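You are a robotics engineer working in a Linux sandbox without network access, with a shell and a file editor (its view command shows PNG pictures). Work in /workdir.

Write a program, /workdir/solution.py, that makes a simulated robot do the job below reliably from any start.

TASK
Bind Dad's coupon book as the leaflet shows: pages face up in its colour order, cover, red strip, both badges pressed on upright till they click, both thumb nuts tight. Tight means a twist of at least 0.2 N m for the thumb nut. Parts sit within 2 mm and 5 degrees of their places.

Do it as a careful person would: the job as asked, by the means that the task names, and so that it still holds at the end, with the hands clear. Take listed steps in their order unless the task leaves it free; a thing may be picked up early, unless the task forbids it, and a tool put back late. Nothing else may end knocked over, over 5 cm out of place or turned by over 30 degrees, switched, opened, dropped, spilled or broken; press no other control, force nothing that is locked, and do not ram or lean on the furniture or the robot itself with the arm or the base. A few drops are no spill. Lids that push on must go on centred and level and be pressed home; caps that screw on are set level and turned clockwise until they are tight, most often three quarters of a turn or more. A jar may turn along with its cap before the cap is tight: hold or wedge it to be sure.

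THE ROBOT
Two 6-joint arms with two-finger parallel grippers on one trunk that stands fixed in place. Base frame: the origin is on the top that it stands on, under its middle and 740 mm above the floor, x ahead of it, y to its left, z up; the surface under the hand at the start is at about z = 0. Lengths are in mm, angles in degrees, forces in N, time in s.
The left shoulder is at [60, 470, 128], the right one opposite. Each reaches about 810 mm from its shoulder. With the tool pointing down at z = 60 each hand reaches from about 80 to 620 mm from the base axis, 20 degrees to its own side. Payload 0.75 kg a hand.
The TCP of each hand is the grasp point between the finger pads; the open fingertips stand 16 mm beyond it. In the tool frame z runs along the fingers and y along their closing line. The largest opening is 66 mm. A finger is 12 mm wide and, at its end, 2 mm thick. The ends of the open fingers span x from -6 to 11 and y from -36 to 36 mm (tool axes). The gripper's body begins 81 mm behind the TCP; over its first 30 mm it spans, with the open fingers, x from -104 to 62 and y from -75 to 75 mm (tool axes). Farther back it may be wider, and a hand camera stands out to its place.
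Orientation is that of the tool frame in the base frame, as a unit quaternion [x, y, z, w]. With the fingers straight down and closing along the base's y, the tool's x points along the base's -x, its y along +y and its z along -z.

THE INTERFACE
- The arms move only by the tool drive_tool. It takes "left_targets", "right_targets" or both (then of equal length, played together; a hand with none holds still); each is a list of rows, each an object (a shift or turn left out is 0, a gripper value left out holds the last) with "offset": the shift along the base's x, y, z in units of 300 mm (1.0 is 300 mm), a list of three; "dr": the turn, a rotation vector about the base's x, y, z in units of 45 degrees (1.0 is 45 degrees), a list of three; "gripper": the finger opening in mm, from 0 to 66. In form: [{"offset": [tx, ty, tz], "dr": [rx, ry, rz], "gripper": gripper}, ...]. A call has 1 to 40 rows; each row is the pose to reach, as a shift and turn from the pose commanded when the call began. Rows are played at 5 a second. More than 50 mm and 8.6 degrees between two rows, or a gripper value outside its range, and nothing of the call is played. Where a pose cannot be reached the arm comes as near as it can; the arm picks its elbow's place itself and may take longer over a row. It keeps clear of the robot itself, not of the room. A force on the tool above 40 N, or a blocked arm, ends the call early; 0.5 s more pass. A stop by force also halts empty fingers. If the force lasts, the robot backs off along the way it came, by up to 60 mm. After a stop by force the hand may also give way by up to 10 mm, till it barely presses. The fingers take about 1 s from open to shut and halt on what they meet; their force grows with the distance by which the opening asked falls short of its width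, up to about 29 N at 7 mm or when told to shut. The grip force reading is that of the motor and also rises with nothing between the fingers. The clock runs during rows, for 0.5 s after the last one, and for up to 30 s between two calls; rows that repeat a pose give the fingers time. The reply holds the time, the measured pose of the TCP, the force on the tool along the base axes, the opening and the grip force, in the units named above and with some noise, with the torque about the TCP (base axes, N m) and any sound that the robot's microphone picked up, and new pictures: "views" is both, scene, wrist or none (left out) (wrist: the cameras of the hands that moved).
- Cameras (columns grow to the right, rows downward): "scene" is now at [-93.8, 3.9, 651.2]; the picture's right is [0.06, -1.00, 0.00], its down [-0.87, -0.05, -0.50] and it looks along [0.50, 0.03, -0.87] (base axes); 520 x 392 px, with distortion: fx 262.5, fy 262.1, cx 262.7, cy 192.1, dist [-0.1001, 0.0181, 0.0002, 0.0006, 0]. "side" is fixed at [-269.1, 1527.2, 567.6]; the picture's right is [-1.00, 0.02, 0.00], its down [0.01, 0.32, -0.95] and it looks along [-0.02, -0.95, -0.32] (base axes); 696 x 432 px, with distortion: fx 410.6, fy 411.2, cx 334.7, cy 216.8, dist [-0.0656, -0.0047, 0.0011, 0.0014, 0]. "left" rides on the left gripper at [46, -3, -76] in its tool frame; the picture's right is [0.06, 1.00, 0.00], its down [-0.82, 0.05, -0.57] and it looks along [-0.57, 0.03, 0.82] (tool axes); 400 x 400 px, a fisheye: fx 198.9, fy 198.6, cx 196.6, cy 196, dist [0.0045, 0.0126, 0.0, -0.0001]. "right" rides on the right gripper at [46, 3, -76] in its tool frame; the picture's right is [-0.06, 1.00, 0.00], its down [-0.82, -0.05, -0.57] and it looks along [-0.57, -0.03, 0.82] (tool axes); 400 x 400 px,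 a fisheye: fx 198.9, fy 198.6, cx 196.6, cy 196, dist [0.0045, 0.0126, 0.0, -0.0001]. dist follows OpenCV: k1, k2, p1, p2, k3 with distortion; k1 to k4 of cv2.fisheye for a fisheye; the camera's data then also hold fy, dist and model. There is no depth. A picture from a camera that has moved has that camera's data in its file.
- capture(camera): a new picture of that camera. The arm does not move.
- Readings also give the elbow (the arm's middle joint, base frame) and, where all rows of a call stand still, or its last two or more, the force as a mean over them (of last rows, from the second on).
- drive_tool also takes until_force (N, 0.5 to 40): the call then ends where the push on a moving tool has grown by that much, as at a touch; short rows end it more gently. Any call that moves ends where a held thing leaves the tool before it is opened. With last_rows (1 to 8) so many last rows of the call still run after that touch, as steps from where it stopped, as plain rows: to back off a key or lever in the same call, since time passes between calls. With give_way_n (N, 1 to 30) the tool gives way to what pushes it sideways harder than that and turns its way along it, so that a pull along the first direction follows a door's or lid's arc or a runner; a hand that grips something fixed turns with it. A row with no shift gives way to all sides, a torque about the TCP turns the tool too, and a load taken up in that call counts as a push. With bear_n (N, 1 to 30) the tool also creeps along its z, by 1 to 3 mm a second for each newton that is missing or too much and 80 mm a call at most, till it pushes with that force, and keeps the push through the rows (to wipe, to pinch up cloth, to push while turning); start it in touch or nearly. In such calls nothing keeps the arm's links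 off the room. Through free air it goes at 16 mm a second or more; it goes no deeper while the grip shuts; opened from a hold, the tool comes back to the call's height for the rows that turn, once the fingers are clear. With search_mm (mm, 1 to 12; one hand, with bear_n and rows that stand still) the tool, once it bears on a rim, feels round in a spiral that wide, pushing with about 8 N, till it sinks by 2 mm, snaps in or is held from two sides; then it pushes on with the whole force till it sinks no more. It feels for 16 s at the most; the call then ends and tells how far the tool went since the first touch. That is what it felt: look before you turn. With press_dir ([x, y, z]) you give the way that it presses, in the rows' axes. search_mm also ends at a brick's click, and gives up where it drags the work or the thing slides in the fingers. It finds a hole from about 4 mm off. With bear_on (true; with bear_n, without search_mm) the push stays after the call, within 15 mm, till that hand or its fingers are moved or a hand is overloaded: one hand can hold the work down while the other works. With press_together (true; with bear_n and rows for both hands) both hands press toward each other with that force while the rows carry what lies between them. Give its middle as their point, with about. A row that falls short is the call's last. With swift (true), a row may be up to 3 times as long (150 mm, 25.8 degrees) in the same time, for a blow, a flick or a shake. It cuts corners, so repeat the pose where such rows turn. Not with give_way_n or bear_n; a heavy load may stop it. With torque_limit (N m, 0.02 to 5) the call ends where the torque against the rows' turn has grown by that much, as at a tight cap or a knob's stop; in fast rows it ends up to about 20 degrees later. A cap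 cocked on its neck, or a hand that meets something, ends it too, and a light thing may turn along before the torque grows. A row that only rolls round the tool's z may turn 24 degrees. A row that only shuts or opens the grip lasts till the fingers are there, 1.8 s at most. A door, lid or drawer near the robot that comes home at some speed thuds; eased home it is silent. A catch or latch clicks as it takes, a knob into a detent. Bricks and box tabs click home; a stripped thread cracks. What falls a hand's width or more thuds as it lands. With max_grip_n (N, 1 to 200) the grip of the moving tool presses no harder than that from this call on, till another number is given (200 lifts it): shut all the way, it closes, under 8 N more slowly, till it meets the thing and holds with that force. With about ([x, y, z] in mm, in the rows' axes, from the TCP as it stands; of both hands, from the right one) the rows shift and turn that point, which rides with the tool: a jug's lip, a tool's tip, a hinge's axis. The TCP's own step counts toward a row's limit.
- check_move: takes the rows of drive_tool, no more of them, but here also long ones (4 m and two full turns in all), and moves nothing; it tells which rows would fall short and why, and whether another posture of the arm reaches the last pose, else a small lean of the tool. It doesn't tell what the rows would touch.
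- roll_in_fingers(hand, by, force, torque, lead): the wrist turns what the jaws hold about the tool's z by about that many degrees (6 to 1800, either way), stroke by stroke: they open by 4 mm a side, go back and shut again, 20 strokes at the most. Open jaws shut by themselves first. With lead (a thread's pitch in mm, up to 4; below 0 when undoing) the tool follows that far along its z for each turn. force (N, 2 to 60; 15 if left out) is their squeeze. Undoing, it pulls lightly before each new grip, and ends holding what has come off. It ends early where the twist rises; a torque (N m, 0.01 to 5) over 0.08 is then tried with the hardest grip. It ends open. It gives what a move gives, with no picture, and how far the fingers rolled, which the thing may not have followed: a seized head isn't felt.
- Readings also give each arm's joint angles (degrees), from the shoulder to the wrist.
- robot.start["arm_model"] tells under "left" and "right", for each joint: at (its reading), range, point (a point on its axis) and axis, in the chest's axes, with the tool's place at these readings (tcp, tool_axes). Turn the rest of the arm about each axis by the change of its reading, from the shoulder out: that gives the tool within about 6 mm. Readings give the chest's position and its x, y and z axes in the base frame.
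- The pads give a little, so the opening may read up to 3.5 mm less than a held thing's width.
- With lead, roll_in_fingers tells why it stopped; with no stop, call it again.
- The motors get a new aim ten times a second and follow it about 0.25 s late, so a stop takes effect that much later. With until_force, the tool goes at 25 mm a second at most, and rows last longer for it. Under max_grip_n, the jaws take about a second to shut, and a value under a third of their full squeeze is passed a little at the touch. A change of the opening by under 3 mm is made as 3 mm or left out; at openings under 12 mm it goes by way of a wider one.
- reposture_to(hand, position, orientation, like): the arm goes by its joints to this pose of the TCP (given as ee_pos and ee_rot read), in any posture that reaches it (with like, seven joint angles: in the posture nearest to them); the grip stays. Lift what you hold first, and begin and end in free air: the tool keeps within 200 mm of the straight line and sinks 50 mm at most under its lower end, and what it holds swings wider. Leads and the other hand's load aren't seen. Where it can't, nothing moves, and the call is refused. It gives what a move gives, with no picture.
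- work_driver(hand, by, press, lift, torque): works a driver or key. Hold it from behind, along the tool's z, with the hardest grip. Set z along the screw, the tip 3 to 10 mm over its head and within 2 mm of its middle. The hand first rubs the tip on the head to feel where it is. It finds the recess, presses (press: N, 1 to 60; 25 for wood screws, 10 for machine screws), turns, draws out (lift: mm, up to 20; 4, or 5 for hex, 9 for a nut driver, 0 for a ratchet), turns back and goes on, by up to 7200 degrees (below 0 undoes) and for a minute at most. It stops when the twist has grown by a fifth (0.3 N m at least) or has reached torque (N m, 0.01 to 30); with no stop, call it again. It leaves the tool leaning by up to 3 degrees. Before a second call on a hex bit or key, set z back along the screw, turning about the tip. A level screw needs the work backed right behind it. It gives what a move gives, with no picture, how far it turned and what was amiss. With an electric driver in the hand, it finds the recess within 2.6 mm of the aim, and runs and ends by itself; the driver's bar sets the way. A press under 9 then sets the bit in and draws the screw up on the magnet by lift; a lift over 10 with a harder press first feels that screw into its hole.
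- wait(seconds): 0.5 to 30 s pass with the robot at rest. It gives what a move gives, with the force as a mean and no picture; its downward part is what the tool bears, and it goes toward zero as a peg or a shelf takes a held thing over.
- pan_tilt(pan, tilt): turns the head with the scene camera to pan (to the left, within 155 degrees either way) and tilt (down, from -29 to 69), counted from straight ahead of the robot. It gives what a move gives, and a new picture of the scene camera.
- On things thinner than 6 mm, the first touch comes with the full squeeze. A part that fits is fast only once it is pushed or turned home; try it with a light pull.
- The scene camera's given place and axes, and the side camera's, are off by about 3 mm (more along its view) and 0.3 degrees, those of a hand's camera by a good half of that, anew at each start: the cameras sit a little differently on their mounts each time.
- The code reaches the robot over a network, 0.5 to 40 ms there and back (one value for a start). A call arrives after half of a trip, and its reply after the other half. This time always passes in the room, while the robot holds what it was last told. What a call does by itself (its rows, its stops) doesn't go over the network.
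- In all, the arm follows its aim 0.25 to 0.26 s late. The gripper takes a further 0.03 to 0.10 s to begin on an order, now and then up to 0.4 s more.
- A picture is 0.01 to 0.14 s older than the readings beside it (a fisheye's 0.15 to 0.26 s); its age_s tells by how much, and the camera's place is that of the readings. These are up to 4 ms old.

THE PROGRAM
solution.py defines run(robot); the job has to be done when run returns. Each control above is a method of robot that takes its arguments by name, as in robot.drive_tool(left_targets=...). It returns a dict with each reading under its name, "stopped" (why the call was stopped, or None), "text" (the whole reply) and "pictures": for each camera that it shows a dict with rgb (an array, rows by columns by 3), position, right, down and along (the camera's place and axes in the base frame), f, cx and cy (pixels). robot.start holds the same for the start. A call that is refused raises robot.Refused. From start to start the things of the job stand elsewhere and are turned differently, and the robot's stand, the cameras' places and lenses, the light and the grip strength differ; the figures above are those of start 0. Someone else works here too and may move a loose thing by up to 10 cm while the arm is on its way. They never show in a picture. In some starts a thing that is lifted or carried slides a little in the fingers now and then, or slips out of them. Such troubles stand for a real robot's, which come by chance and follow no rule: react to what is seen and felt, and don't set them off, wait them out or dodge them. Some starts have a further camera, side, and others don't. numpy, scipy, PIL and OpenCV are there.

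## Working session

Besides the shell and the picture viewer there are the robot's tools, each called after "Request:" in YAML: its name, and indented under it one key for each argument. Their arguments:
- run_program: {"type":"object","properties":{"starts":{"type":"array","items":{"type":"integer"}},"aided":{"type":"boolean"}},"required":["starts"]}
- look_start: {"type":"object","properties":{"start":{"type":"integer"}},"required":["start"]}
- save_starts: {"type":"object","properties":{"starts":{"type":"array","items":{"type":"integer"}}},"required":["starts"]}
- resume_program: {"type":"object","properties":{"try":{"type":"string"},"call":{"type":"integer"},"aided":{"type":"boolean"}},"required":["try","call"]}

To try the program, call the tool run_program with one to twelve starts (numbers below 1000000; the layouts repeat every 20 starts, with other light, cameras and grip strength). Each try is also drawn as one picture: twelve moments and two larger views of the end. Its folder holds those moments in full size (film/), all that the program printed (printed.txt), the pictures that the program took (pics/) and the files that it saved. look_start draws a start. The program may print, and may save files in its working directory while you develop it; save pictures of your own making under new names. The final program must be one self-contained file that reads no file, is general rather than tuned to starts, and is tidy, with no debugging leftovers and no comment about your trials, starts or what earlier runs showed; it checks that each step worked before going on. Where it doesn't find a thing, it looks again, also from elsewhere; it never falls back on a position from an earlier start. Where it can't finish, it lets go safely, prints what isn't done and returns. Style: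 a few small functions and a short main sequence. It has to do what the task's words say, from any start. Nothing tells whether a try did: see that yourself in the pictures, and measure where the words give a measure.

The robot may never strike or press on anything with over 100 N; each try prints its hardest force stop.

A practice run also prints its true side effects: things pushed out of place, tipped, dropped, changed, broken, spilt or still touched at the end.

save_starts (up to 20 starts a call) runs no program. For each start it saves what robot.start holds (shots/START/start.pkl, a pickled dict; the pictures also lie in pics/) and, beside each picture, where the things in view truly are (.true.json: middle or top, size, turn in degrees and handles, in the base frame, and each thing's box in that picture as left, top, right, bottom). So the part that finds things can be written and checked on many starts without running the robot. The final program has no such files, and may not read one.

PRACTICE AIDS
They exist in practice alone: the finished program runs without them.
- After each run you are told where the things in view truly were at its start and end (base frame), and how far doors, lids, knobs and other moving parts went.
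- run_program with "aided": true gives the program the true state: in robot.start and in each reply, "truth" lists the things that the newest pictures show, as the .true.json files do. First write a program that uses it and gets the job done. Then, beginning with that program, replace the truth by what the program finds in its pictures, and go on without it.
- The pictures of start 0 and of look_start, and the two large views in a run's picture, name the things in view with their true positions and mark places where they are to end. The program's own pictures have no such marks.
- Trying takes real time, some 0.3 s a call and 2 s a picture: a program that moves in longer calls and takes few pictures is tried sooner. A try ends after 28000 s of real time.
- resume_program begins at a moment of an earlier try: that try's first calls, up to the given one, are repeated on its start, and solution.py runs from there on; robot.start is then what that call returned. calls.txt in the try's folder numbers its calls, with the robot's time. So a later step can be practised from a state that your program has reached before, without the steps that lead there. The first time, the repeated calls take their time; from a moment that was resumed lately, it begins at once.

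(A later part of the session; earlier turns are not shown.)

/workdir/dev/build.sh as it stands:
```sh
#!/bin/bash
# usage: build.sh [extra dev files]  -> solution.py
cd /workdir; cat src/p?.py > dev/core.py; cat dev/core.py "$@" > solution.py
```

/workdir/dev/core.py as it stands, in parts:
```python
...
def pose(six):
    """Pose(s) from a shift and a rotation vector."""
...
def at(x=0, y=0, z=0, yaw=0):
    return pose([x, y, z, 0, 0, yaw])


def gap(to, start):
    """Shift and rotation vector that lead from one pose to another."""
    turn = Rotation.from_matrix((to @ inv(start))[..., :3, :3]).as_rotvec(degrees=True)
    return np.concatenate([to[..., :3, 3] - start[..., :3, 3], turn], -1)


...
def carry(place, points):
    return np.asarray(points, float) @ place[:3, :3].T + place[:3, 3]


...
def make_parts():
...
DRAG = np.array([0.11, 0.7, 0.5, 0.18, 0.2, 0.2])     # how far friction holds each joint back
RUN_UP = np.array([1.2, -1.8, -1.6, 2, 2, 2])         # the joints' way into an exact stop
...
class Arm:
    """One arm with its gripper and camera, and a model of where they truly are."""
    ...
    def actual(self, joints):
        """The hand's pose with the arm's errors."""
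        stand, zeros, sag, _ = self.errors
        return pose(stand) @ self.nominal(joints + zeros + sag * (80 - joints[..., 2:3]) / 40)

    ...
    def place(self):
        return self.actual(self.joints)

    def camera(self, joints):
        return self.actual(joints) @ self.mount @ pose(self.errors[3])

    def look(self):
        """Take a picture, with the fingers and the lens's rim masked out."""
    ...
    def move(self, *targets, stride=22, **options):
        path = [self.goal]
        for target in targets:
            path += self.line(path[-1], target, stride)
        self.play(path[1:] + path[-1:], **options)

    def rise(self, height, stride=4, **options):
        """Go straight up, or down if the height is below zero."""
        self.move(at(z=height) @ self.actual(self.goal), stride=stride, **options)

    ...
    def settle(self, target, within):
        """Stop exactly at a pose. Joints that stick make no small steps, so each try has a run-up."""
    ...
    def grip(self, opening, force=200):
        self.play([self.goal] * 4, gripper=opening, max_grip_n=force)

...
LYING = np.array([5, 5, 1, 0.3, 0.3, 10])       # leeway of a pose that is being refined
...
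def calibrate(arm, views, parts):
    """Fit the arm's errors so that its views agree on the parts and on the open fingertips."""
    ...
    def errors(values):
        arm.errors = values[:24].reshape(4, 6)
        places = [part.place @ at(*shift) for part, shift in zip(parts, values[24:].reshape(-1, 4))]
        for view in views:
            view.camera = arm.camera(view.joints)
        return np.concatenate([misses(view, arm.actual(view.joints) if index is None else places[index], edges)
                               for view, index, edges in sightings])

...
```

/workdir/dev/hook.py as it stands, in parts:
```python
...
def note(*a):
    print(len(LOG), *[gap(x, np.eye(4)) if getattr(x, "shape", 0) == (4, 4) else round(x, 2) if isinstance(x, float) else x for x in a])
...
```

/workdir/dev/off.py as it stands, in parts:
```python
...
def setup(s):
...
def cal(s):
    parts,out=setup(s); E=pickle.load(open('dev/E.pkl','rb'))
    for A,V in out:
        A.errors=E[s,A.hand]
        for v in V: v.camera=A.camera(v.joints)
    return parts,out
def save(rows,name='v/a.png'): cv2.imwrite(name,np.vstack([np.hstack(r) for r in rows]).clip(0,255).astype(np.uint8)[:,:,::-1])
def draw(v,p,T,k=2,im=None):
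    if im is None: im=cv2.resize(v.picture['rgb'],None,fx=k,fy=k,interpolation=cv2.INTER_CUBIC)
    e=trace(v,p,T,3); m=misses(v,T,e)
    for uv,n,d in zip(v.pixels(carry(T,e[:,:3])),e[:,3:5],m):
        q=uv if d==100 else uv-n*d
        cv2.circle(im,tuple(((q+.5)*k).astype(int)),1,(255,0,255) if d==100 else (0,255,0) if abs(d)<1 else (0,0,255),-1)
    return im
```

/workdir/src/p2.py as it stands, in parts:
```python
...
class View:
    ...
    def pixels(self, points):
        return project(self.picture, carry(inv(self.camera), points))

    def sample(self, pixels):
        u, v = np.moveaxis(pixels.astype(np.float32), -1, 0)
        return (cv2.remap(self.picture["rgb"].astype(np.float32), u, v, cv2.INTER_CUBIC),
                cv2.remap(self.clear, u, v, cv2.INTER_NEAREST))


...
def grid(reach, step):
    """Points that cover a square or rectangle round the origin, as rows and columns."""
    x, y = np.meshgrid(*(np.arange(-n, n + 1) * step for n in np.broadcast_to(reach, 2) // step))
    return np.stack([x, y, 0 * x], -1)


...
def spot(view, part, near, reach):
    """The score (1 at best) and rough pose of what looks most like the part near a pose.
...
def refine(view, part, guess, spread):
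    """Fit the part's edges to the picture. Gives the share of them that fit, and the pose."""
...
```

```bash
cd /workdir && cat dev/x1.py dev/hook.py dev/off.py
```

```text
HELD = np.array([5, 2, 3, 1, 6, 2])
def measure(view, part, near, reach=20, spread=LYING):
    score, rough = spot(view, part, near, reach)
    share, place = refine(view, part, rough, spread)
    note(" see", part.name, score, share, place, gap(place, near))
    return place
def level(place, z): return at(*place[:2, 3], z, yaw_of(place))
def facing(view, part):
    def evidence(place):
        if part.name == "back board":
            tips = np.vstack([grid(2, 1) + (x, 20, 36) for x in (-51, 39)])
            rgb, clear = view.sample(view.pixels(carry(place, tips)))
            return ((likeness(rgb, "brass") + 1) * clear).mean()
        return view.sample(view.pixels(carry(place, grid((30, 6), 1) + (0, -17, 0))))[0].std((0, 1)).sum()
    note(" facing", evidence(part.place), evidence(part.place @ at(yaw=180)))
    return max(part.place, part.place @ at(yaw=180), key=evidence)
def pick(arm, part, depth, force, turn=180):
    z = part.rest + part.thickness
    flip = at(yaw=0 if arm.side * np.sin(np.radians(yaw_of(part.place) + 40 * arm.side)) < 0.9 and np.cos(np.radians(yaw_of(part.place) + 40 * arm.side)) > -.9 else 180)
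    arm.travel(part.place @ flip @ at(25, 0, 60), gripper=66)
    view = arm.look()
    part.place = measure(view, part, level(part.place, z), 120, LYING * [1, 1, 1 + 5 * part.small, 1, 1, 1])
    if part.size[1] > 50: part.place = facing(view, part)
    grasp = part.place @ at(yaw=turn)
    if arm.joints_for(grasp) is None or 'nut' in part.name: grasp = part.place
    arm.travel(grasp @ at(40 * part.small, z=50), gripper=66)
    part.place = measure(arm.look(), part, part.place)
    grasp = level(part.place, part.place[2, 3]) @ at(yaw=180 * round(yaw_of(inv(part.place) @ grasp) / 180))
    arm.grip(min(66, part.size[1] + 12))
    arm.settle(grasp @ at(z=10), 1.2)
    arm.move(grasp @ at(z=-depth), stride=4)
    held = inv(arm.place) @ part.place
    note(" before grip", held)
    arm.grip(0, force)
    note(" gripped", arm.opening, arm.reply[arm.hand + "_grasp_force"])
    held = in_hand(arm, part, held)
    arm.move(at(z=30) @ arm.place, stride=6)
    return in_hand(arm, part, held)
def in_hand(arm, part, held):
    place = measure(arm.look(), part, arm.place @ held, 10, HELD)
    note("  held", inv(arm.place) @ place)
    return inv(arm.place) @ place
def see_book(arm, book, top, seat):
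    arm.travel(book @ at(-20, 0, 70, 180), gripper=66)
    return measure(arm.look(), top, level(book, 0) @ seat) @ inv(seat)
def run(robot):
    arms = Arm(robot, "left"), Arm(robot, "right")
    board, leaves, badges, nuts = make_parts()
    for arm in arms: arm.park()
    overview(robot, [board] + leaves + badges + nuts)
    for arm in arms:
        calibrate(arm, list(tour(arm, leaves)), [board] + leaves); arm.park()
    nearest = lambda part: min(arms, key=lambda arm: norm(arm.shoulder - part.place[:3, 3]))
    arm = nearest(board)
    book = at(235, np.mean([p.place[1, 3] for p in leaves]) / 2, 0, 180)
    held = pick(arm, board, 5, 25)
    top, seat = board, at(6, 0, 7)
    arm.travel(book @ seat @ at(z=12) @ inv(held)); arm.move(book @ seat @ at(z=-1) @ inv(held), stride=3)
    in_hand(arm, board, held)
    arm.grip(66); arm.move(at(z=30) @ arm.place, stride=6)
    book = see_book(arm, book, top, seat)
    for leaf in leaves[:NLEAF]:
        if nearest(leaf) is not arm:
            arm.park(); arm = nearest(leaf); book = see_book(arm, book, top, seat)
        note("=====", leaf.name, arm.reply["clock"])
        held = pick(arm, leaf, 6, 15)
        new = at(0, 20 * (leaf.name == "strip"), seat[2, 3] + leaf.thickness)
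        arm.travel(book @ at(-45, -100 * arm.side, 110, 180))
        measure(arm.look(), top, book @ seat)
        over = book @ new @ at(z=51 - seat[2, 3])
        arm.travel(over @ at(z=12) @ inv(held))
        held = in_hand(arm, leaf, held)
        arm.settle(over @ inv(held), 0.5)
        held = in_hand(arm, leaf, held)
        end = over @ inv(held); end[2, 3] = seat[2, 3] + 2.5
        arm.move(end, stride=4)
        note(" down", gap(arm.place, end))
        in_hand(arm, leaf, held)
        arm.grip(min(66, leaf.size[1] + 14)); arm.move(at(z=30) @ arm.place, stride=6)
        top, seat = leaf, new
        b = see_book(arm, book, top, seat)
        if leaf.name != "strip": book = b
    pickle.dump(([a.errors for a in arms], [a.mount for a in arms], book, [p.place for p in badges + nuts]), open('state.pkl', 'wb'))
NLEAF = 3


import pickle, traceback
np.set_printoptions(precision=2, suppress=True, linewidth=200)
LOG = []
def note(*a):
    print(len(LOG), *[gap(x, np.eye(4)) if getattr(x, "shape", 0) == (4, 4) else round(x, 2) if isinstance(x, float) else x for x in a])
class Spy:
    def __init__(s, robot): s.robot, s.start, s.Refused = robot, robot.start, robot.Refused
    def __getattr__(s, name):
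        def call(**kw):
            r = getattr(s.robot, name)(**kw); LOG.append((name, kw, r))
            if r['stopped']: note('STOPPED', r['stopped'])
            for k in r:
                if 'sound' in k or 'hear' in k: note('SOUND', k, r[k])
            return r
        return call
_run = run
def run(robot):
    try: _run(Spy(robot))
    except Exception: print(traceback.format_exc())
    finally: pickle.dump((robot.start, LOG), open('log.pkl', 'wb'))
from core import *
import pickle,time
np.set_printoptions(precision=2,suppress=True,linewidth=200)
class Fake:
    def __init__(s,start): s.start=start
    def capture(s,camera): return s.next
def setup(s):
    st,L=pickle.load(open(f'runs/004_start{s}/log.pkl','rb'))
    board,leaves,badges,nuts=make_parts(); parts=[board]+leaves+[badges[0],nuts[0],badges[1],nuts[1]]
    for p,t in zip(parts,st['truth']):
        p.place=at(*t['centre'][:2],t['foot_top_z'][0]+p.thickness,t['yaw'])@at(-6*('page' in p.name))
    rb=Fake(st); out=[]
    for h in('left','right'):
        A=Arm(rb,h); V=[]
        for l in L:
            if l['tag']=='cal' and l['h']==h: rb.next=l['r']; V.append(A.look())
        out.append((A,V))
    return parts,out
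def cal(s):
    parts,out=setup(s); E=pickle.load(open('dev/E.pkl','rb'))
    for A,V in out:
        A.errors=E[s,A.hand]
        for v in V: v.camera=A.camera(v.joints)
    return parts,out
def save(rows,name='v/a.png'): cv2.imwrite(name,np.vstack([np.hstack(r) for r in rows]).clip(0,255).astype(np.uint8)[:,:,::-1])
def draw(v,p,T,k=2,im=None):
    if im is None: im=cv2.resize(v.picture['rgb'],None,fx=k,fy=k,interpolation=cv2.INTER_CUBIC)
    e=trace(v,p,T,3); m=misses(v,T,e)
    for uv,n,d in zip(v.pixels(carry(T,e[:,:3])),e[:,3:5],m):
        q=uv if d==100 else uv-n*d
        cv2.circle(im,tuple(((q+.5)*k).astype(int)),1,(255,0,255) if d==100 else (0,255,0) if abs(d)<1 else (0,0,255),-1)
    return im
```

```bash
cd /workdir && sed -i 's/    def capture(s,camera): return s.next/    def capture(s,camera): return s.next\n    def drive_tool(s,**k): return s.next/' dev/off.py && cat dev/t1.py dev/t2.py dev/t4.py dev/t11.py dev/replay.py dev/show.py dev/x2.py dev/x3.py dev/mont.py
```

```text
from core import *
import pickle,time
np.set_printoptions(precision=2,suppress=True,linewidth=200)
for s in range(4):
    st,L=pickle.load(open(f'runs/004_start{s}/log.pkl','rb'))
    pic=[l for l in L if l['tag']=='scene'][0]['r']['pictures']['scene']
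    v=View(pic,camera_of(pic),np.zeros(pic['rgb'].shape[:2],np.uint8))
    cv2.fillPoly(v.clear,[v.pixels(carry(at(340,0),rim(rectangle(420,1200))[0])).astype(np.int32)],1)
    board,leaves,badges,nuts=make_parts(); t0=time.time()
    for p,t in zip([board]+leaves+[badges[0],nuts[0],badges[1],nuts[1]],st['truth']):
        sc,T=spot(v,p,at(340,0,p.rest+p.thickness),(210,560))
        print(s,p.name,round(sc,2),T[:2,3]-t['centre'][:2],round((yaw_of(T)-t['yaw']+90)%180-90))
        cv2.fillPoly(v.clear,[v.pixels(carry(T,rim(p.outline)[0])).round().astype(np.int32)],0)
    print(time.time()-t0)
from off import *
E={}
for s in range(4):
    parts,out=setup(s)
    for A,V in out:
        t0=time.time(); e,S,val=calibrate(A,V,parts[:9]); E[s,A.hand]=A.errors.copy()
        print(s,A.hand,len(V),len(S),'med',np.median(abs(e)).round(2),'in',(abs(e)<1).mean().round(2),round(time.time()-t0,1),A.errors[:3].ravel(),'\n    cam',(TIPS@A.mount@pose(A.errors[3]))[:3,3],A.errors[3,3:],'pads',np.median([misses(v,A.actual(v.joints),x) for v,i,x in S if i is None],0),'board z',val[26])
pickle.dump(E,open('dev/E.pkl','wb'))
from off import *
acc={}
for s in range(4):
    parts,out=cal(s)
    for A,V in out:
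        for p in parts:
            R=[]
            for v in V:
                d=p.place[:3,3]-v.camera[:3,3]
                if norm(d[:2])>-(.55+.4*p.small)*d[2] or not v.sample(v.pixels(carry(p.place,grid(14,7))))[1].all(): continue
                sc,T=spot(v,p,p.place,60); sh,T=refine(v,p,T,LYING*[1,1,1+4*(p is parts[0]),1,1,1])
                R.append([sc,sh,*gap(T,p.place)])
                if sh>.7:
                    G=grid(15,.1)[::-1] if p.small else grid(90,.2)[::-1][280:-280]
                    rgb,c=v.sample(v.pixels(carry(T,G))); acc.setdefault(p.name,[]).append((rgb,c*1e9/norm(d)**4))
            if len(R)>2:
                R=np.array(R)
                if 'star' in p.name: R[:,7]=(R[:,7]+36)%72-36
                if s<2 or p.small or p is parts[0]: print(s,A.hand,p.name,len(R),'min',R[:,:2].min(0),'mean',R.mean(0)[[0,1,4,7]],'sd',R[:,2:].std(0))
M={k:sum(a*w[...,None] for a,w in v)/(sum(w for a,w in v)[...,None]+1e-9) for k,v in acc.items()}
pickle.dump(M,open('dev/M.pkl','wb'))
for k,P in(('star badge',STAR),('heart badge',HEART)):
    M[k]=M[k].astype(np.float32); cv2.polylines(M[k],[(P*[10,-10]+149).round().astype(np.int32)],1,(0,0,255))
r=lambda k: cv2.resize(M[k],(899,M[k].shape[0]))
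save([[cv2.resize(np.hstack([M['star badge'],M['heart badge'],M['second thumb nut']]),(899,299))],[r('cover')],[r('strip')[100:-100]],[r('orange page')]])
from show import *
for i,v,n,g,sp,o in load('x'):
    if i in(37,44,46,49,53,56,71,84,92,94,104):
        v=View(**v); sc,T=spot(v,PP[n],g,20); sh,T=refine(v,PP[n],T,sp); print(i,n,round(sc,2),round(sh,2),gap(T,np.eye(4)))
# replay.py RUN : runs solution.py on logged replies, stores every refine call
import sys,pickle,io,contextlib,copy,os
src=open('solution.py').read().replace("pickle.dump((robot.start, LOG), open('log.pkl', 'wb'))","pass")
st,L=pickle.load(open(f'runs/{sys.argv[1]}/log.pkl','rb')); os.chdir('/tmp')
exec(src)
class R:
    start=st; Refused=KeyError
    def __getattr__(s,n): return lambda **k: L[len(LOG)][2]
M=[]; _ref=refine
def refine(v,p,g,sp):
    o=_ref(v,p,g,sp); M.append((len(LOG),dict(vars(v)),p.name,g,sp,o)); return o
with contextlib.redirect_stdout(io.StringIO()): run(R())
pickle.dump(M,open(f'/workdir/dev/meas.pkl','wb'))
from off import *
import sys,os
def load(r):
    f=f'runs/{r}/meas.pkl'; return pickle.load(open(f if os.path.exists(f) else 'dev/meas.pkl','rb'))
b,l,g,n=make_parts(); PP={p.name:p for p in [b]+l+g+n}
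if __name__=='__main__':
    M=load(sys.argv[1]); ims=[]; k=float(os.environ.get('K',1.3))
    for i in map(int,sys.argv[2:]):
        im=None
        for m in M:
            if m[0]==i and m[2] in PP: im=draw(View(**m[1]),PP[m[2]],m[5][1],k,im)
        im=im[:int(310*k)].copy(); cv2.putText(im,str(i),(5,20),0,.7,(255,255,0)); ims.append(im)
    c=min(len(ims),int(4/k)); ims+=[ims[0]*0]*(-len(ims)%c)
    save([ims[i:i+c] for i in range(0,len(ims),c)])
def tr(arm, n=2): return [(t['centre'],t['yaw'],t['tilt'],t['foot_top_z']) for t in arm.reply.get('truth',[])[:n]]
def run(robot):
    arm = Arm(robot, "left")
    arm.errors = np.array([float(x) for x in "-2.26 -0.52 4.85 -0.14 -0.01 0.16 -1.16 0.14 0.44 0.38 -1.02 -2.6 -0.02 -0.12 0.01 -0.03 0.21 -0. -1.61 -0.01 -1.87 -0.25 -0.01 0.05".split()]).reshape(4,6)
    arm.mount = MOUNT; arm.drag = -DRAG*np.sign(RUN_UP)
    board, leaves, badges, nuts = make_parts(); leaf = leaves[0]
    held = pose([-0.07, 0.03, 6.7, 0.76, 0.34, 179.97]); P = arm.place
    for dz in (4,8,12,18,26,32,39):
        arm.move(at(z=-dz)@P, stride=4)
        sh, T = refine(arm.look(), leaf, arm.place@held, np.array([5,2,3,3,6,2.]))
        note(dz, gap(arm.place,P), arm.reply['left_ft_force'], sh, gap(inv(arm.place)@T, held), tr(arm))
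    arm.grip(66); arm.look(); note(gap(arm.place,P), tr(arm))
    for dz in (30,20,5):
        arm.move(at(z=-dz)@P, stride=6); arm.look(); note(gap(arm.place,P), tr(arm))
MOUNT=np.array( [[-0.05977011775229606, 0.8176766938999216, 0.5725664653791477, -47.09414852292679], [0.9982115210478315, 0.04830691673649438, 0.03521648822338835, -1.0267382691038165], [0.0011367810920863257, 0.5736473359550338, -0.8191016064447936, 90.96004621587], [0.0, 0.0, 0.0, 1.0]] )
def run(robot):
    global note
    say, note = note, lambda *a: 0
    arms = Arm(robot, "left"), Arm(robot, "right"); rng = np.random.default_rng(0); out = []
    for arm in arms: arm.park()
    for arm in arms:
        arm.travel(at(235, 0, 60))
        for rep in range(2):
          for stride in (2, 4, 8, 30):
            for dz in (9, 15, 23):
                T = at(235 + rng.uniform(-3, 3), rng.uniform(-3, 3), 48); n = len(LOG)
                try: arm.settle(T, .5)
                except Trouble: pass
                e0 = gap(arm.place, T); n = len(LOG) - n - 1
                arm.rise(-dz, stride); e1 = gap(arm.place, at(z=-dz) @ T)
                arm.rise(-12, stride); e2 = gap(arm.place, at(z=-dz-12) @ T)
                arm.rise(12, stride); e3 = gap(arm.place, at(z=-dz) @ T)
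                out.append([arm.side, stride, dz, n, *e0, *e1, *e2, *e3])
        arm.park()
    np.save('out.npy', out)
import sys, cv2, numpy as np, os
out=sys.argv[1]; cols=int(sys.argv[2]); sc=float(sys.argv[3]); fs=sys.argv[4:]
ims=[]
for f in fs:
    im=cv2.imread(f); im=cv2.resize(im,None,fx=sc,fy=sc,interpolation=cv2.INTER_CUBIC if sc>1 else cv2.INTER_AREA)
    cv2.putText(im,os.path.basename(f)[:-4],(5,18),0,0.6,(0,255,255),1)
    ims.append(im)
h=max(i.shape[0] for i in ims); w=max(i.shape[1] for i in ims)
ims=[cv2.copyMakeBorder(i,0,h-i.shape[0],0,w-i.shape[1],0) for i in ims]
while len(ims)%cols: ims.append(ims[0]*0)
cv2.imwrite(out,np.vstack([np.hstack(ims[i:i+cols]) for i in range(0,len(ims),cols)]))
```

View /workdir/start0/pics/000_scene.png

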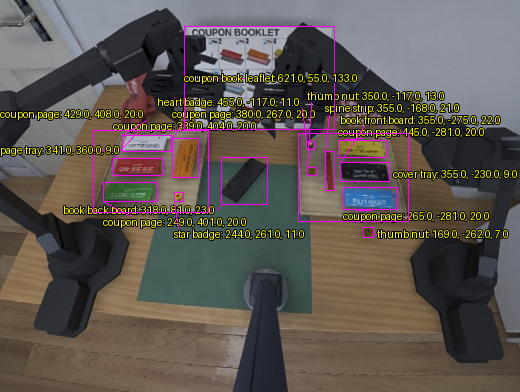

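```bash
cd /workdir && cat > dev/t2.py <<'E'
from off import *
import core
core.note=lambda *a: print(*a)
E={}
for s in range(4):
    parts,out=setup(s)
    for A,V in out:
        t0=time.time(); ok=calibrate(A,V,parts[:9]); E[s,A.hand]=A.errors.copy()
pickle.dump(E,open('dev/E.pkl','wb'))
E
dev/build.sh dev/x3.py dev/hook.py; time python3 dev/t2.py; time python3 dev/t4.py
```

```text
cal left 91 5128 0.8531591263650546 [-3.8   3.51  2.65  0.19 -0.1   0.17  2.58  0.97 -0.62 -3.47 -1.33 -1.07 -0.01 -0.13  0.01  0.   -0.01 -0.05 -3.43  2.03  0.27  0.02 -0.07 -0.01]
cal right 121 7275 0.897319587628866 [-0.02  1.11  1.77  0.04 -0.6   0.02  0.47  0.57  0.36 -1.67 -0.81  5.43  0.05 -0.06 -0.07  0.06  0.12 -0.01 -1.95  0.59  0.03 -0.3   0.06  0.09]
cal left 90 4967 0.8661163680289914 [-1.81  0.87  2.08 -0.    0.41  0.11  0.09 -0.26  0.13  0.44 -0.73 -2.87  0.02 -0.02  0.08 -0.03 -0.11 -0.02 -1.56  0.13 -1.99 -0.22  0.02 -0.02]
cal right 123 7400 0.9117567567567567 [-1.86 -0.74  1.18  0.09 -0.39 -0.12 -0.1   0.58 -0.38  0.73 -0.74  1.84  0.02 -0.13 -0.08 -0.04  0.09  0.    0.22 -1.23 -2.83 -0.33  0.12  0.05]
cal left 93 5309 0.830664908645696 [ 1.27  0.91  3.82  0.02  0.01 -0.06 -0.14  0.11  0.55  0.04 -0.03  0.73 -0.05 -0.15  0.18 -0.04 -0.24 -0.02 -3.05  2.52 -1.98 -0.19 -0.04  0.03]
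cal right 117 7263 0.9441002340630593 [-5.49 -0.4   0.29  0.01  0.23 -0.27  1.77  0.18 -0.81 -3.4  -1.98 -1.98  0.    0.   -0.2  -0.06  0.23 -0.03 -0.97  2.3  -2.43 -0.3  -0.03 -0.11]
cal left 100 5917 0.7735338854149062 [-0.47  0.78  4.02 -0.22  0.38  0.05 -0.4   0.09 -0.42  1.36  0.57 -4.11 -0.02  0.04 -0.14 -0.03  0.02 -0.02 -2.38  2.75 -2.34  0.12 -0.02  0.03]
cal right 120 7456 0.8967274678111588 [ 2.89 -0.46 -0.77  0.02 -0.18  0.14 -0.89  0.09 -0.31  1.32  2.27  0.17 -0.05 -0.02 -0.07 -0.05  0.02 -0.05 -0.28  0.73 -0.64 -0.2   0.17 -0.07]
0 left back board 8 min [0.74 0.82] mean [ 0.83  0.89  0.47 -1.07] sd [0.41 0.98 1.94 0.02 0.03 0.25]
0 left red page 13 min [0.63 0.38] mean [ 0.73  0.82 -0.66 -1.49] sd [2.36 1.87 1.44 0.07 0.01 1.01]
0 left orange page 10 min [0.74 0.8 ] mean [ 0.81  0.96 -0.02 -1.33] sd [0.26 0.93 0.18 0.02 0.02 0.91]
0 left green page 8 min [0.66 0.33] mean [ 0.73  0.57 -1.19  0.95] sd [4.99 0.74 1.15 0.05 0.03 2.57]
0 left star badge 10 min [0.53 0.41] mean [ 0.69  0.71 -0.11  0.01] sd [0.98 0.61 0.03 0.   0.   1.5 ]
0 right back board 3 min [0.7  0.97] mean [0.81 0.99 0.18 0.51] sd [0.6  0.41 1.17 0.01 0.   0.03]
0 right yellow page 5 min [0.71 0.97] mean [ 0.79  0.98 -0.05 -0.  ] sd [0.23 0.32 0.15 0.02 0.01 0.09]
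0 right blue page 7 min [0.65 0.79] mean [ 0.77  0.95  0.04 -0.03] sd [0.24 0.49 0.13 0.01 0.01 0.13]
0 right cover 16 min [0.68 0.51] mean [ 0.82  0.93  0.17 -0.13] sd [1.36 0.62 0.84 0.06 0.03 0.33]
0 right strip 8 min [0.62 0.99] mean [ 0.75  1.   -0.02 -0.02] sd [0.16 0.15 0.05 0.   0.   0.05]
0 right first thumb nut 3 min [0.74 1.  ] mean [ 0.76  1.   -0.06 -0.5 ] sd [0.36 0.2  0.01 0.   0.   0.01]
0 right heart badge 5 min [0.68 0.55] mean [ 0.69  0.85 -0.14  1.73] sd [1.78 0.38 0.04 0.   0.   1.16]
0 right second thumb nut 14 min [0.74 1.  ] mean [ 0.82  1.   -0.08 -0.51] sd [0.22 0.24 0.03 0.   0.   0.03]
1 left red page 11 min [0.61 0.49] mean [ 0.72  0.84 -0.93 -0.14] sd [2.27 4.46 1.95 0.07 0.02 0.45]
1 left orange page 10 min [0.73 0.71] mean [ 0.85  0.93 -0.04  0.01] sd [0.21 4.33 0.2  0.01 0.02 0.24]
1 left green page 10 min [0.59 0.3 ] mean [ 0.71  0.54 -0.67  0.33] sd [3.98 0.85 0.67 0.03 0.01 2.94]
1 left star badge 16 min [0.27 0.14] mean [ 0.65  0.7  -0.1  -0.07] sd [1.04 6.86 0.03 0.   0.   1.67]
1 right back board 9 min [0.7  0.72] mean [ 0.84  0.91 -0.37 -0.49] sd [0.53 0.29 1.06 0.01 0.07 0.26]
1 right yellow page 5 min [0.66 0.96] mean [0.75 0.99 0.26 0.43] sd [0.12 0.13 0.21 0.02 0.02 0.09]
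1 right blue page 8 min [0.58 0.85] mean [0.76 0.97 0.05 0.4 ] sd [0.76 0.45 0.16 0.03 0.03 0.07]
1 right cover 14 min [0.75 0.57] mean [ 0.82  0.95 -0.16  0.48] sd [1.22 0.18 0.41 0.07 0.03 0.32]
1 right strip 9 min [0.64 1.  ] mean [ 0.78  1.   -0.07  0.37] sd [0.19 0.16 0.14 0.   0.01 0.07]
1 right first thumb nut 7 min [0.4 1. ] mean [ 0.68  1.   -0.05 -0.51] sd [0.36 0.26 0.06 0.   0.   0.02]
1 right heart badge 5 min [0.67 0.69] mean [ 0.69  0.87 -0.13  1.78] sd [0.21 0.18 0.02 0.01 0.   1.72]
1 right second thumb nut 15 min [0.71 0.93] mean [ 0.81  1.   -0.1  -0.51] sd [0.24 0.39 0.05 0.01 0.   0.31]
2 left back board 9 min [0.69 0.61] mean [ 0.82  0.89  0.91 -0.02] sd [0.79 1.81 3.25 0.03 0.03 0.17]
2 left star badge 12 min [0.29 0.41] mean [ 0.65  0.73 -0.09  0.64] sd [0.97 0.59 0.04 0.   0.   1.02]
2 right back board 10 min [0.8  0.68] mean [0.88 0.92 1.02 0.56] sd [0.62 0.53 2.8  0.02 0.03 0.29]
2 right first thumb nut 3 min [0.77 1.  ] mean [ 0.77  1.   -0.11 -0.39] sd [0.13 0.33 0.03 0.   0.   0.13]
2 right heart badge 5 min [0.66 0.72] mean [ 0.67  0.85 -0.12  0.95] sd [0.26 0.22 0.03 0.01 0.   2.14]
2 right second thumb nut 12 min [0.67 1.  ] mean [ 0.8   1.   -0.11 -0.55] sd [0.39 0.51 0.05 0.   0.   1.31]
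3 left back board 9 min [0.75 0.52] mean [ 0.84  0.8  -1.38  0.18] sd [2.13 0.76 3.31 0.03 0.04 0.32]
3 left star badge 13 min [0.44 0.73] mean [ 0.66  0.81 -0.05 -0.04] sd [0.35 0.19 0.02 0.   0.   1.33]
3 right back board 8 min [0.59 0.79] mean [ 0.78  0.89 -0.29 -0.33] sd [0.62 0.41 1.57 0.01 0.02 0.26]
3 right first thumb nut 5 min [0.82 1.  ] mean [ 0.84  1.   -0.1   0.44] sd [0.28 0.29 0.06 0.   0.   1.88]
3 right heart badge 5 min [0.67 0.7 ] mean [ 0.69  0.85 -0.11  1.23] sd [0.61 0.42 0.02 0.01 0.   1.46]
3 right second thumb nut 14 min [0.75 0.9 ] mean [ 0.81  0.99 -0.1  -0.96] sd [0.42 0.4  0.03 0.01 0.   1.59]
real	2m43.091s
user	2m42.627s
sys	0m0.848s

real	1m1.168s
user	0m56.491s
sys	0m2.437s
```

```bash
cd /workdir && cat > dev/t12.py <<'E'
from off import *
import sys
ims=[]
for s in (0,1):
    parts,out=cal(s)
    A,V=out[0]
    for p in parts:
        if p.name not in sys.argv[1:]: continue
        for v in V:
            d=p.place[:3,3]-v.camera[:3,3]
            if norm(d[:2])>-(.55+.4*p.small)*d[2] or not v.sample(v.pixels(carry(p.place,grid(14,7))))[1].all(): continue
            sc,T=spot(v,p,p.place,60); sh,T=refine(v,p,T,LYING)
            if sh<.6:
                k=4; im=draw(v,p,T,k); c=(v.pixels(carry(T,[[0,0,0]]))[0]*k).astype(int)
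                im=cv2.copyMakeBorder(im,400,400,400,400,0)[c[1]:c[1]+800,c[0]:c[0]+800]
                ims.append(im)
print(len(ims)); ims=ims[::max(1,len(ims)//4)][:4]
save([ims[:2],ims[2:4]])
E
python3 dev/t12.py "green page" "red page"
```

```text
15
```

View /workdir/v/a.png

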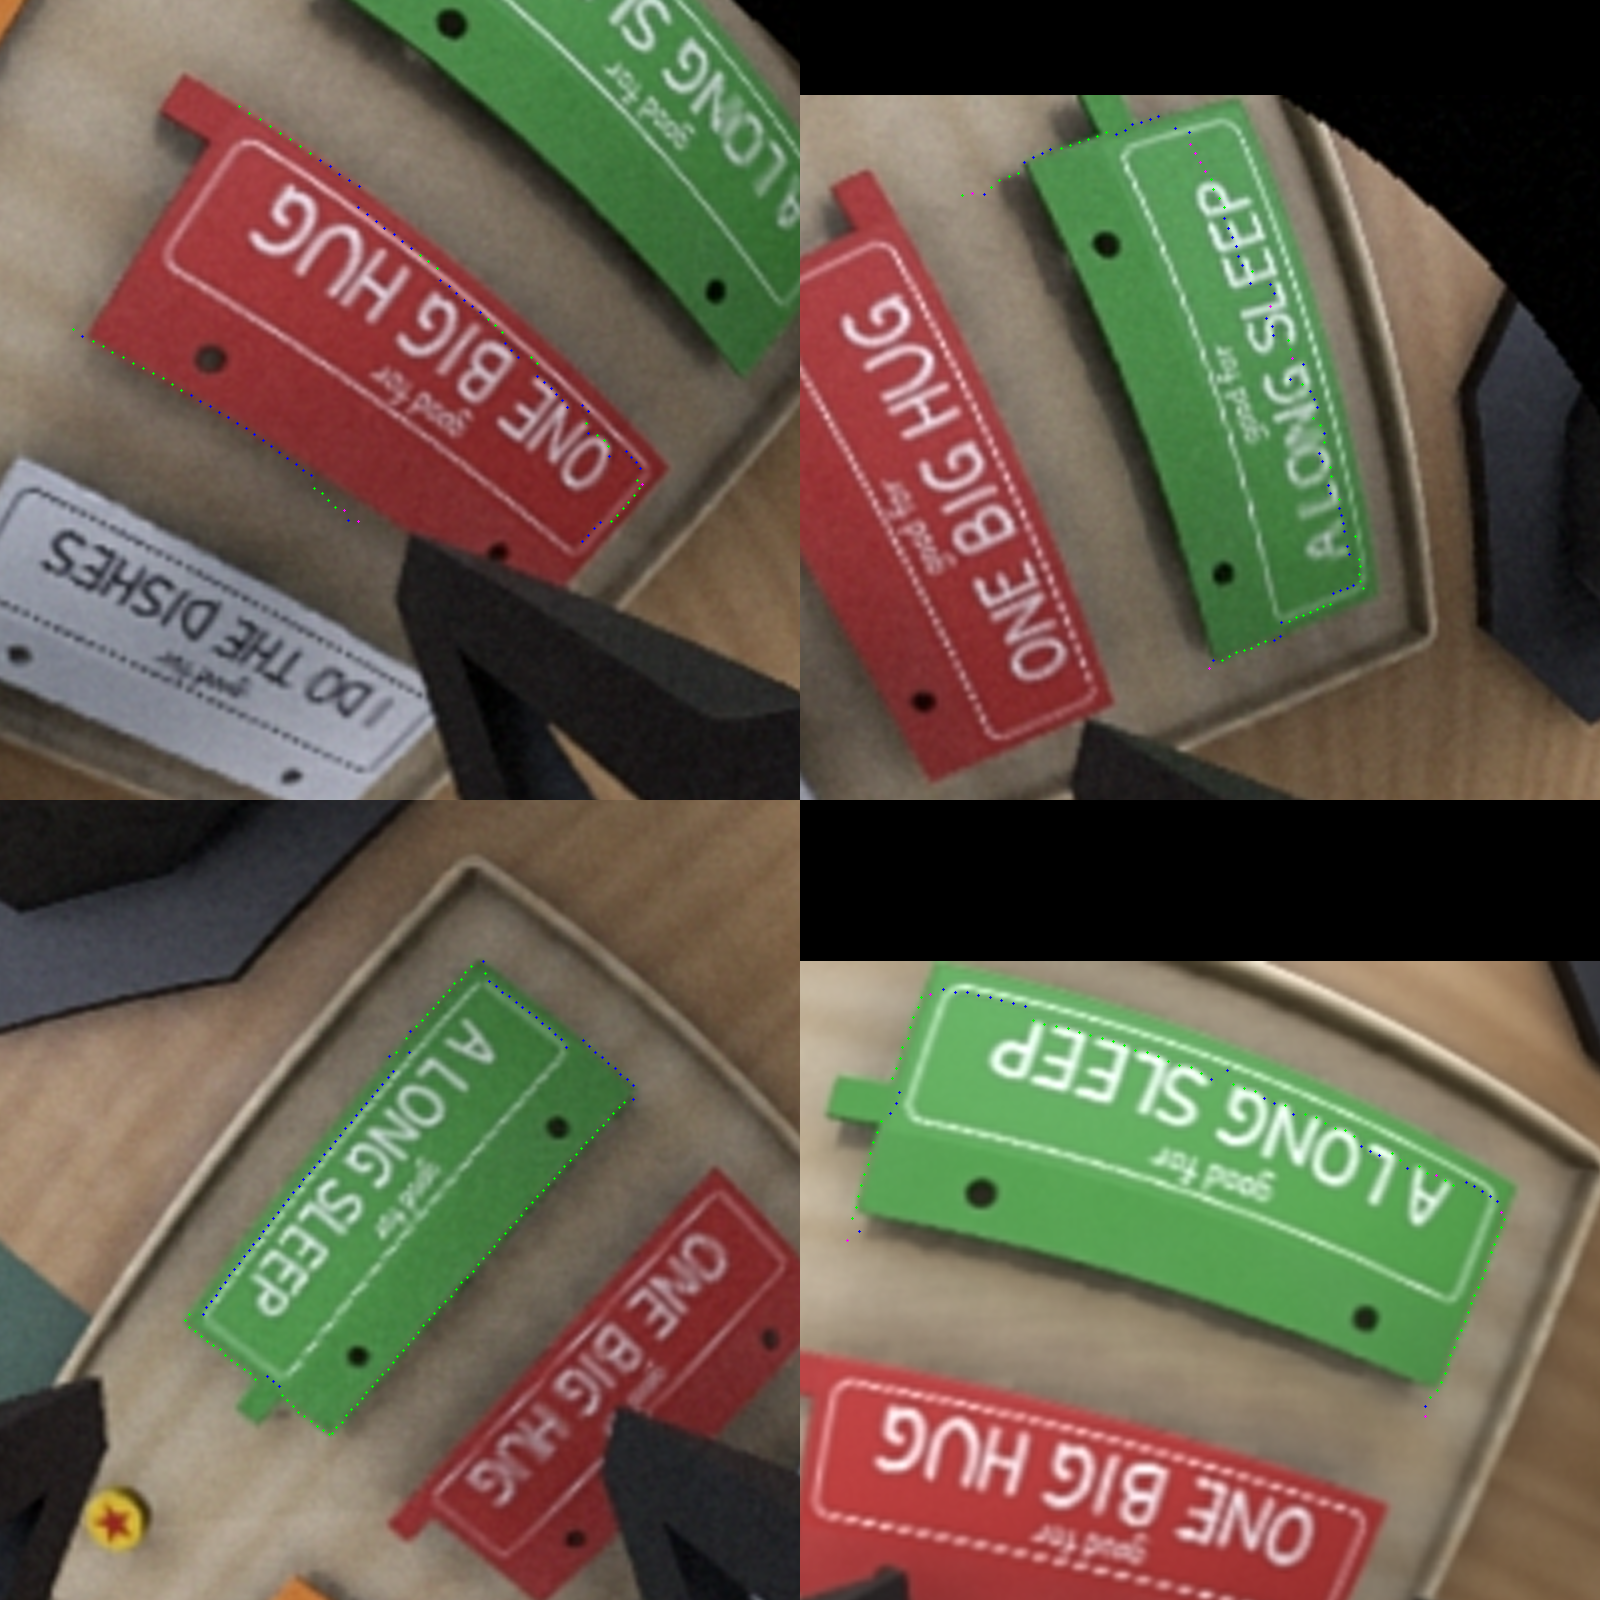

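```bash
cd /workdir && cat > dev/x4.py <<'E'
def tr(arm, n=2): return [(t['centre'],t['yaw'],t['tilt']) for t in arm.reply.get('truth',[])[:n]]
def run(robot):
    global note
    say = note; note = lambda *a: None if 'settle' in str(a[0]) else say(*a)
    arm = Arm(robot, "left")
    arm.errors = np.array([float(x) for x in "-2.26 -0.52 4.85 -0.14 -0.01 0.16 -1.16 0.14 0.44 0.38 -1.02 -2.6 -0.02 -0.12 0.01 -0.03 0.21 -0. -1.61 -0.01 -1.87 -0.25 -0.01 0.05".split()]).reshape(4,6)
    arm.mount = MOUNT; arm.drag = -DRAG*np.sign(RUN_UP)
    board, leaves, badges, nuts = make_parts(); leaf = leaves[0]
    held = pose([-0.07, 0.03, 6.7, 0.76, 0.34, 179.97]); P = arm.place
    def rep(tag, T):
        sh, Q = refine(arm.look(), leaf, arm.place@held, np.array([5,2,3,3,6,2.]))
        note(tag, gap(arm.place,T), arm.reply['left_ft_force'], arm.opening, sh, gap(inv(arm.place)@Q, held), tr(arm,1))
    arm.grip(0, 200); rep('grip', P)
    for d in [(0,0),(1.5,0),(0,1.5),(-2.5,0),(0,-2.5),(2,2),(-2,2),(-3.5,0)]:
        P = at(*d)@P; note('=====', d)
        arm.settle(P, .5)
        arm.rise(-13, 3); rep('in', at(z=-13)@P)
        arm.rise(-12, 3); rep('past', at(z=-25)@P)
        if gap(arm.place, at(z=-25)@P)[2] > 3:
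            G = arm.actual(arm.goal)
            arm.move(*[at(r*np.cos(a), r*np.sin(a))@G for r in (1, 2) for a in np.arange(8)*np.pi/4], G); rep('wiggled', at(z=-25)@P)
        arm.move(P, stride=4)
    arm.settle(P,.5); arm.rise(-39, 3); rep('down', at(z=-39)@P); arm.grip(66); arm.rise(60); arm.look(); note(tr(arm))
MOUNT=np.array( [[-0.05977011775229606, 0.8176766938999216, 0.5725664653791477, -47.09414852292679], [0.9982115210478315, 0.04830691673649438, 0.03521648822338835, -1.0267382691038165], [0.0011367810920863257, 0.5736473359550338, -0.8191016064447936, 90.96004621587], [0.0, 0.0, 0.0, 1.0]] )
E
dev/build.sh dev/x4.py dev/hook.py
```

```text
(no output)
```

Request:
resume_program:
  try: "008_start1"
  call: 84
  aided: true

```text
start 1: the program ran to its end; ended at 396 s after 95 calls; force stops 0; side effects: none; picture: runs/012_start1/film.png
truly, at the start (base frame, mm): book back board middle [250.0, -65.0, 23.0], turned -1.0 degrees; coupon page middle [336.0, 332.0, 20.0], turned -91.0 degrees; coupon page middle [369.0, 193.0, 20.0], turned -1.0 degrees; coupon page middle [433.0, -323.0, 20.0], turned -89.0 degrees; coupon page middle [246.0, 333.0, 20.0], turned -91.0 degrees; coupon page middle [253.0, -327.0, 20.0], turned -89.0 degrees; coupon page middle [425.0, 331.0, 20.0], turned -91.0 degrees; book front board middle [342.0, -319.0, 22.0], turned -89.0 degrees; spine strip middle [340.0, -212.0, 21.0], turned 1.0 degrees; star badge middle [233.0, 195.0, 11.0], turned -91.0 degrees; thumb nut middle [216.0, -192.0, 13.0], turned -51.0 degrees; heart badge middle [439.0, -159.0, 11.0], turned -89.0 degrees; thumb nut middle [334.0, -161.0, 13.0], turned -89.0 degrees; cover tray middle [341.0, -274.0, 9.0], turned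 -89.0 degrees; page tray middle [335.0, 288.0, 9.0], turned -91.0 degrees; coupon book leaflet middle [622.0, 20.0, 133.0], turned -89.0 degrees
truly, at the end (base frame, mm): book back board middle [232.0, 1.0, 23.0], turned -180.0 degrees; coupon page middle [228.0, 5.0, 37.0], turned -180.0 degrees; coupon page middle [369.0, 193.0, 20.0], turned -1.0 degrees; coupon page middle [433.0, -323.0, 20.0], turned -89.0 degrees; coupon page middle [246.0, 333.0, 20.0], turned -91.0 degrees; coupon page middle [253.0, -327.0, 20.0], turned -89.0 degrees; coupon page middle [426.0, 331.0, 20.0], turned -91.0 degrees; book front board middle [342.0, -319.0, 22.0], turned -89.0 degrees; spine strip middle [340.0, -212.0, 21.0], turned 1.0 degrees; star badge middle [233.0, 195.0, 11.0], turned -91.0 degrees; thumb nut middle [216.0, -192.0, 13.0], turned -51.0 degrees; heart badge middle [439.0, -159.0, 11.0], turned -89.0 degrees; thumb nut middle [334.0, -161.0, 13.0], turned -89.0 degrees; cover tray middle [341.0, -274.0, 9.0], turned -89.0 degrees; page tray middle [335.0, 288.0, 9.0], turned -91.0 degrees; coupon book leaflet middle [622.0, 20.0, 133.0], turned -89.0 degrees
, 1.0, 23.0], -180.0, 0)]
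30 past [ 0.36 -1.03  0.9  -0.23 -0.02 -0.21] [1.3, -2.1, 3.5] 56.8 0.98 [-0.09 -0.07  0.15  0.39 -1.58  0.01] [([234.0, 1.0, 23.0], -180.0, 0)]
31 ===== (-2.5, 0)
37 in [ 0.41 -3.71  7.92 -0.79 -0.27 -0.22] [2.8, -7.9, 12.6] 56.8 0.91 [-0.12  0.15  0.08 -0.88  0.06 -0.  ] [([234.0, 1.0, 25.0], -180.0, 3)]
39 past [ 1.01 -9.04 19.88 -2.37 -0.92 -0.11] [3.2, -6.9, 20.4] 56.8 0.87 [-0.13  0.2  -0.08 -1.07  0.74 -0.  ] [([234.0, -2.0, 28.0], -180.0, 9)]
41 wiggled [ 0.72 -2.95  5.8  -0.44 -0.48  0.01] [2.2, -9.6, 4.8] 56.8 0.98 [-0.11  0.03  0.21 -0.31  0.3  -0.05] [([233.0, -1.0, 23.0], -179.0, 0)]
42 ===== (0, -2.5)
52 in [ 0.49  0.41 -0.8  -0.12 -0.01 -0.1 ] [1.1, -2.8, 4.3] 56.8 0.98 [-0.15  0.03 -4.94 -0.09 -0.08 -0.07] [([232.0, -1.0, 23.0], -180.0, 0)]
54 past [ 1.09  1.77 -0.42  0.24 -0.22 -0.09] [0.4, -2.9, 3.8] 56.8 0.96 [-0.15  0.05 -4.79 -0.34 -0.4  -0.04] [([232.0, 0.0, 23.0], -180.0, 0)]
55 ===== (2, 2)
63 in [ 0.33 -6.08 12.75 -1.13 -0.4  -0.34] [0.6, -4.1, 14.9] 56.8 0.91 [-0.18  0.17 -5.05 -0.88  0.14 -0.05] [([233.0, -1.0, 27.0], -180.0, 7)]
65 past [-0.06 -0.12  0.69  0.23  0.   -0.21] [-0.9, 0.2, 3.0] 56.8 0.96 [-0.16 -0.09 -3.61 -1.94 -0.11  0.02] [([233.0, 0.0, 23.0], -180.0, 0)]
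66 ===== (-2, 2)
71 in [-0.09 -5.46 10.92 -1.23 -0.63  0.  ] [2.1, -7.1, 14.5] 56.8 0.98 [-0.19  0.05 -3.56 -2.63  0.28 -0.  ] [([234.0, -1.0, 26.0], 180.0, 6)]
73 past [  0.27 -10.19  22.19  -2.82  -1.17  -0.11] [-0.5, -2.3, 21.2] 56.8 0.88 [-0.05  0.37 -3.46 -4.81  1.4   0.1 ] [([234.0, -3.0, 29.0], 180.0, 11)]
75 wiggled [-0.31  1.51 -3.55  0.46 -0.21  0.14] [4.4, -13.0, -1.1] 56.8 0.95 [-0.08  0.09 -2.86 -3.93  0.79  0.06] [([232.0, 4.0, 23.0], -180.0, 0)]
76 ===== (-3.5, 0)
83 in [ 0.77 -3.62  9.91 -0.91 -0.27  0.01] [2.2, -6.7, 15.7] 56.8 0.98 [-0.18 -0.01 -2.9  -3.19  0.    0.08] [([232.0, 1.0, 25.0], -180.0, 3)]
85 past [ 1.1  -9.21 21.48 -2.71 -1.05  0.01] [2.1, -6.7, 23.1] 56.6 0.98 [-0.15  0.1  -2.7  -3.99  0.57  0.03] [([232.0, -2.0, 28.0], -180.0, 9)]
87 wiggled [ 1.41 -9.77 21.38 -2.59 -1.04  0.01] [3.0, -7.9, 18.5] 56.6 0.98 [-0.16  0.08 -2.64 -3.94  0.6   0.05] [([232.0, -2.0, 28.0], -180.0, 10)]
91 STOPPED stopped in row 15 (left hand): the held thing left the tool; the commanded pose is now the measured one
92 down [-0.55  1.94  0.35  0.35 -0.22  0.15] [-0.9, 2.6, 0.2] 1.7 0.51 [-4.64 -0.9   1.21  0.19 -1.   -0.56] [([232.0, 1.0, 23.0], -180.0, 0)]
95 [([232.0, 1.0, 23.0], -180.0, 0), ([228.0, 5.0, 37.0], -180.0, 89)]
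```

```bash
cd /workdir && head -14 runs/012_start1/printed.txt; ls runs/012_start1/pics | head -40
```

```text
2 grip [ 0.72  1.25 -1.32  0.47 -0.21 -0.35] [-1.4, 3.6, 1.7] 56.8 0.98 [-0.05  0.03 -0.07 -0.07 -0.07 -0.01] [([232.0, 1.0, 23.0], 180.0, 0)]
2 ===== (0, 0)
12 in [-0.22  1.24  1.58  0.   -0.12  0.01] [-0.1, -2.0, 3.7] 56.8 0.99 [-0.02  0.04 -0.01 -0.16 -0.11 -0.02] [([232.0, 1.0, 23.0], 180.0, 0)]
14 past [ 0.04  1.8   0.48  0.   -0.12  0.14] [0.9, -2.9, 4.7] 56.8 0.96 [-0.04 -0.08  0.03  0.4  -0.19 -0.04] [([232.0, 1.0, 23.0], -180.0, 0)]
15 ===== (1.5, 0)
19 in [-0.25 -2.57  7.72 -0.78 -0.39 -0.34] [1.1, -3.2, 11.9] 56.8 0.99 [-0.08 -0.03  0.01  0.27 -0.19 -0.04] [([233.0, 0.0, 25.0], -180.0, 4)]
21 past [-0.91 -0.09  0.59  0.   -0.12 -0.32] [0.7, -3.4, 3.4] 56.8 0.96 [-0.08 -0.05  0.15  0.24 -1.59  0.01] [([233.0, -1.0, 23.0], -180.0, 0)]
22 ===== (0, 1.5)
28 in [-0.05  0.15  0.29 -0.12 -0.01 -0.22] [-0.2, 0.3, 3.1] 56.8 0.98 [-0.04  0.05  0.12 -0.3  -1.53  0.  ] [([234.0, 1.0, 23.0], -180.0, 0)]
30 past [ 0.36 -1.03  0.9  -0.23 -0.02 -0.21] [1.3, -2.1, 3.5] 56.8 0.98 [-0.09 -0.07  0.15  0.39 -1.58  0.01] [([234.0, 1.0, 23.0], -180.0, 0)]
31 ===== (-2.5, 0)
37 in [ 0.41 -3.71  7.92 -0.79 -0.27 -0.22] [2.8, -7.9, 12.6] 56.8 0.91 [-0.12  0.15  0.08 -0.88  0.06 -0.  ] [([234.0, 1.0, 25.0], -180.0, 3)]
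39 past [ 1.01 -9.04 19.88 -2.37 -0.92 -0.11] [3.2, -6.9, 20.4] 56.8 0.87 [-0.13  0.2  -0.08 -1.07  0.74 -0.  ] [([234.0, -2.0, 28.0], -180.0, 9)]
41 wiggled [ 0.72 -2.95  5.8  -0.44 -0.48  0.01] [2.2, -9.6, 4.8] 56.8 0.98 [-0.11  0.03  0.21 -0.31  0.3  -0.05] [([233.0, -1.0, 23.0], -179.0, 0)]
112_left.json
112_left.png
114_left.json
114_left.png
126_left.json
126_left.png
128_left.json
128_left.png
133_left.json
133_left.png
136_left.json
136_left.png
144_left.json
144_left.png
146_left.json
146_left.png
154_left.json
154_left.png
156_left.json
156_left.png
158_left.json
158_left.png
171_left.json
171_left.png
173_left.json
173_left.png
183_left.json
183_left.png
185_left.json
185_left.png
192_left.json
192_left.png
194_left.json
194_left.png
196_left.json
196_left.png
205_left.json
205_left.png
207_left.json
207_left.png
```

```bash
cd /workdir && python3 dev/mont.py v/a.png 4 1 $(ls runs/012_start1/pics/*left.png | sort -V | sed -n '1p;2p;4p;5p;8p;9p;10p;11p;13p;19p;21p;22p')
```

```text
(no output)
```

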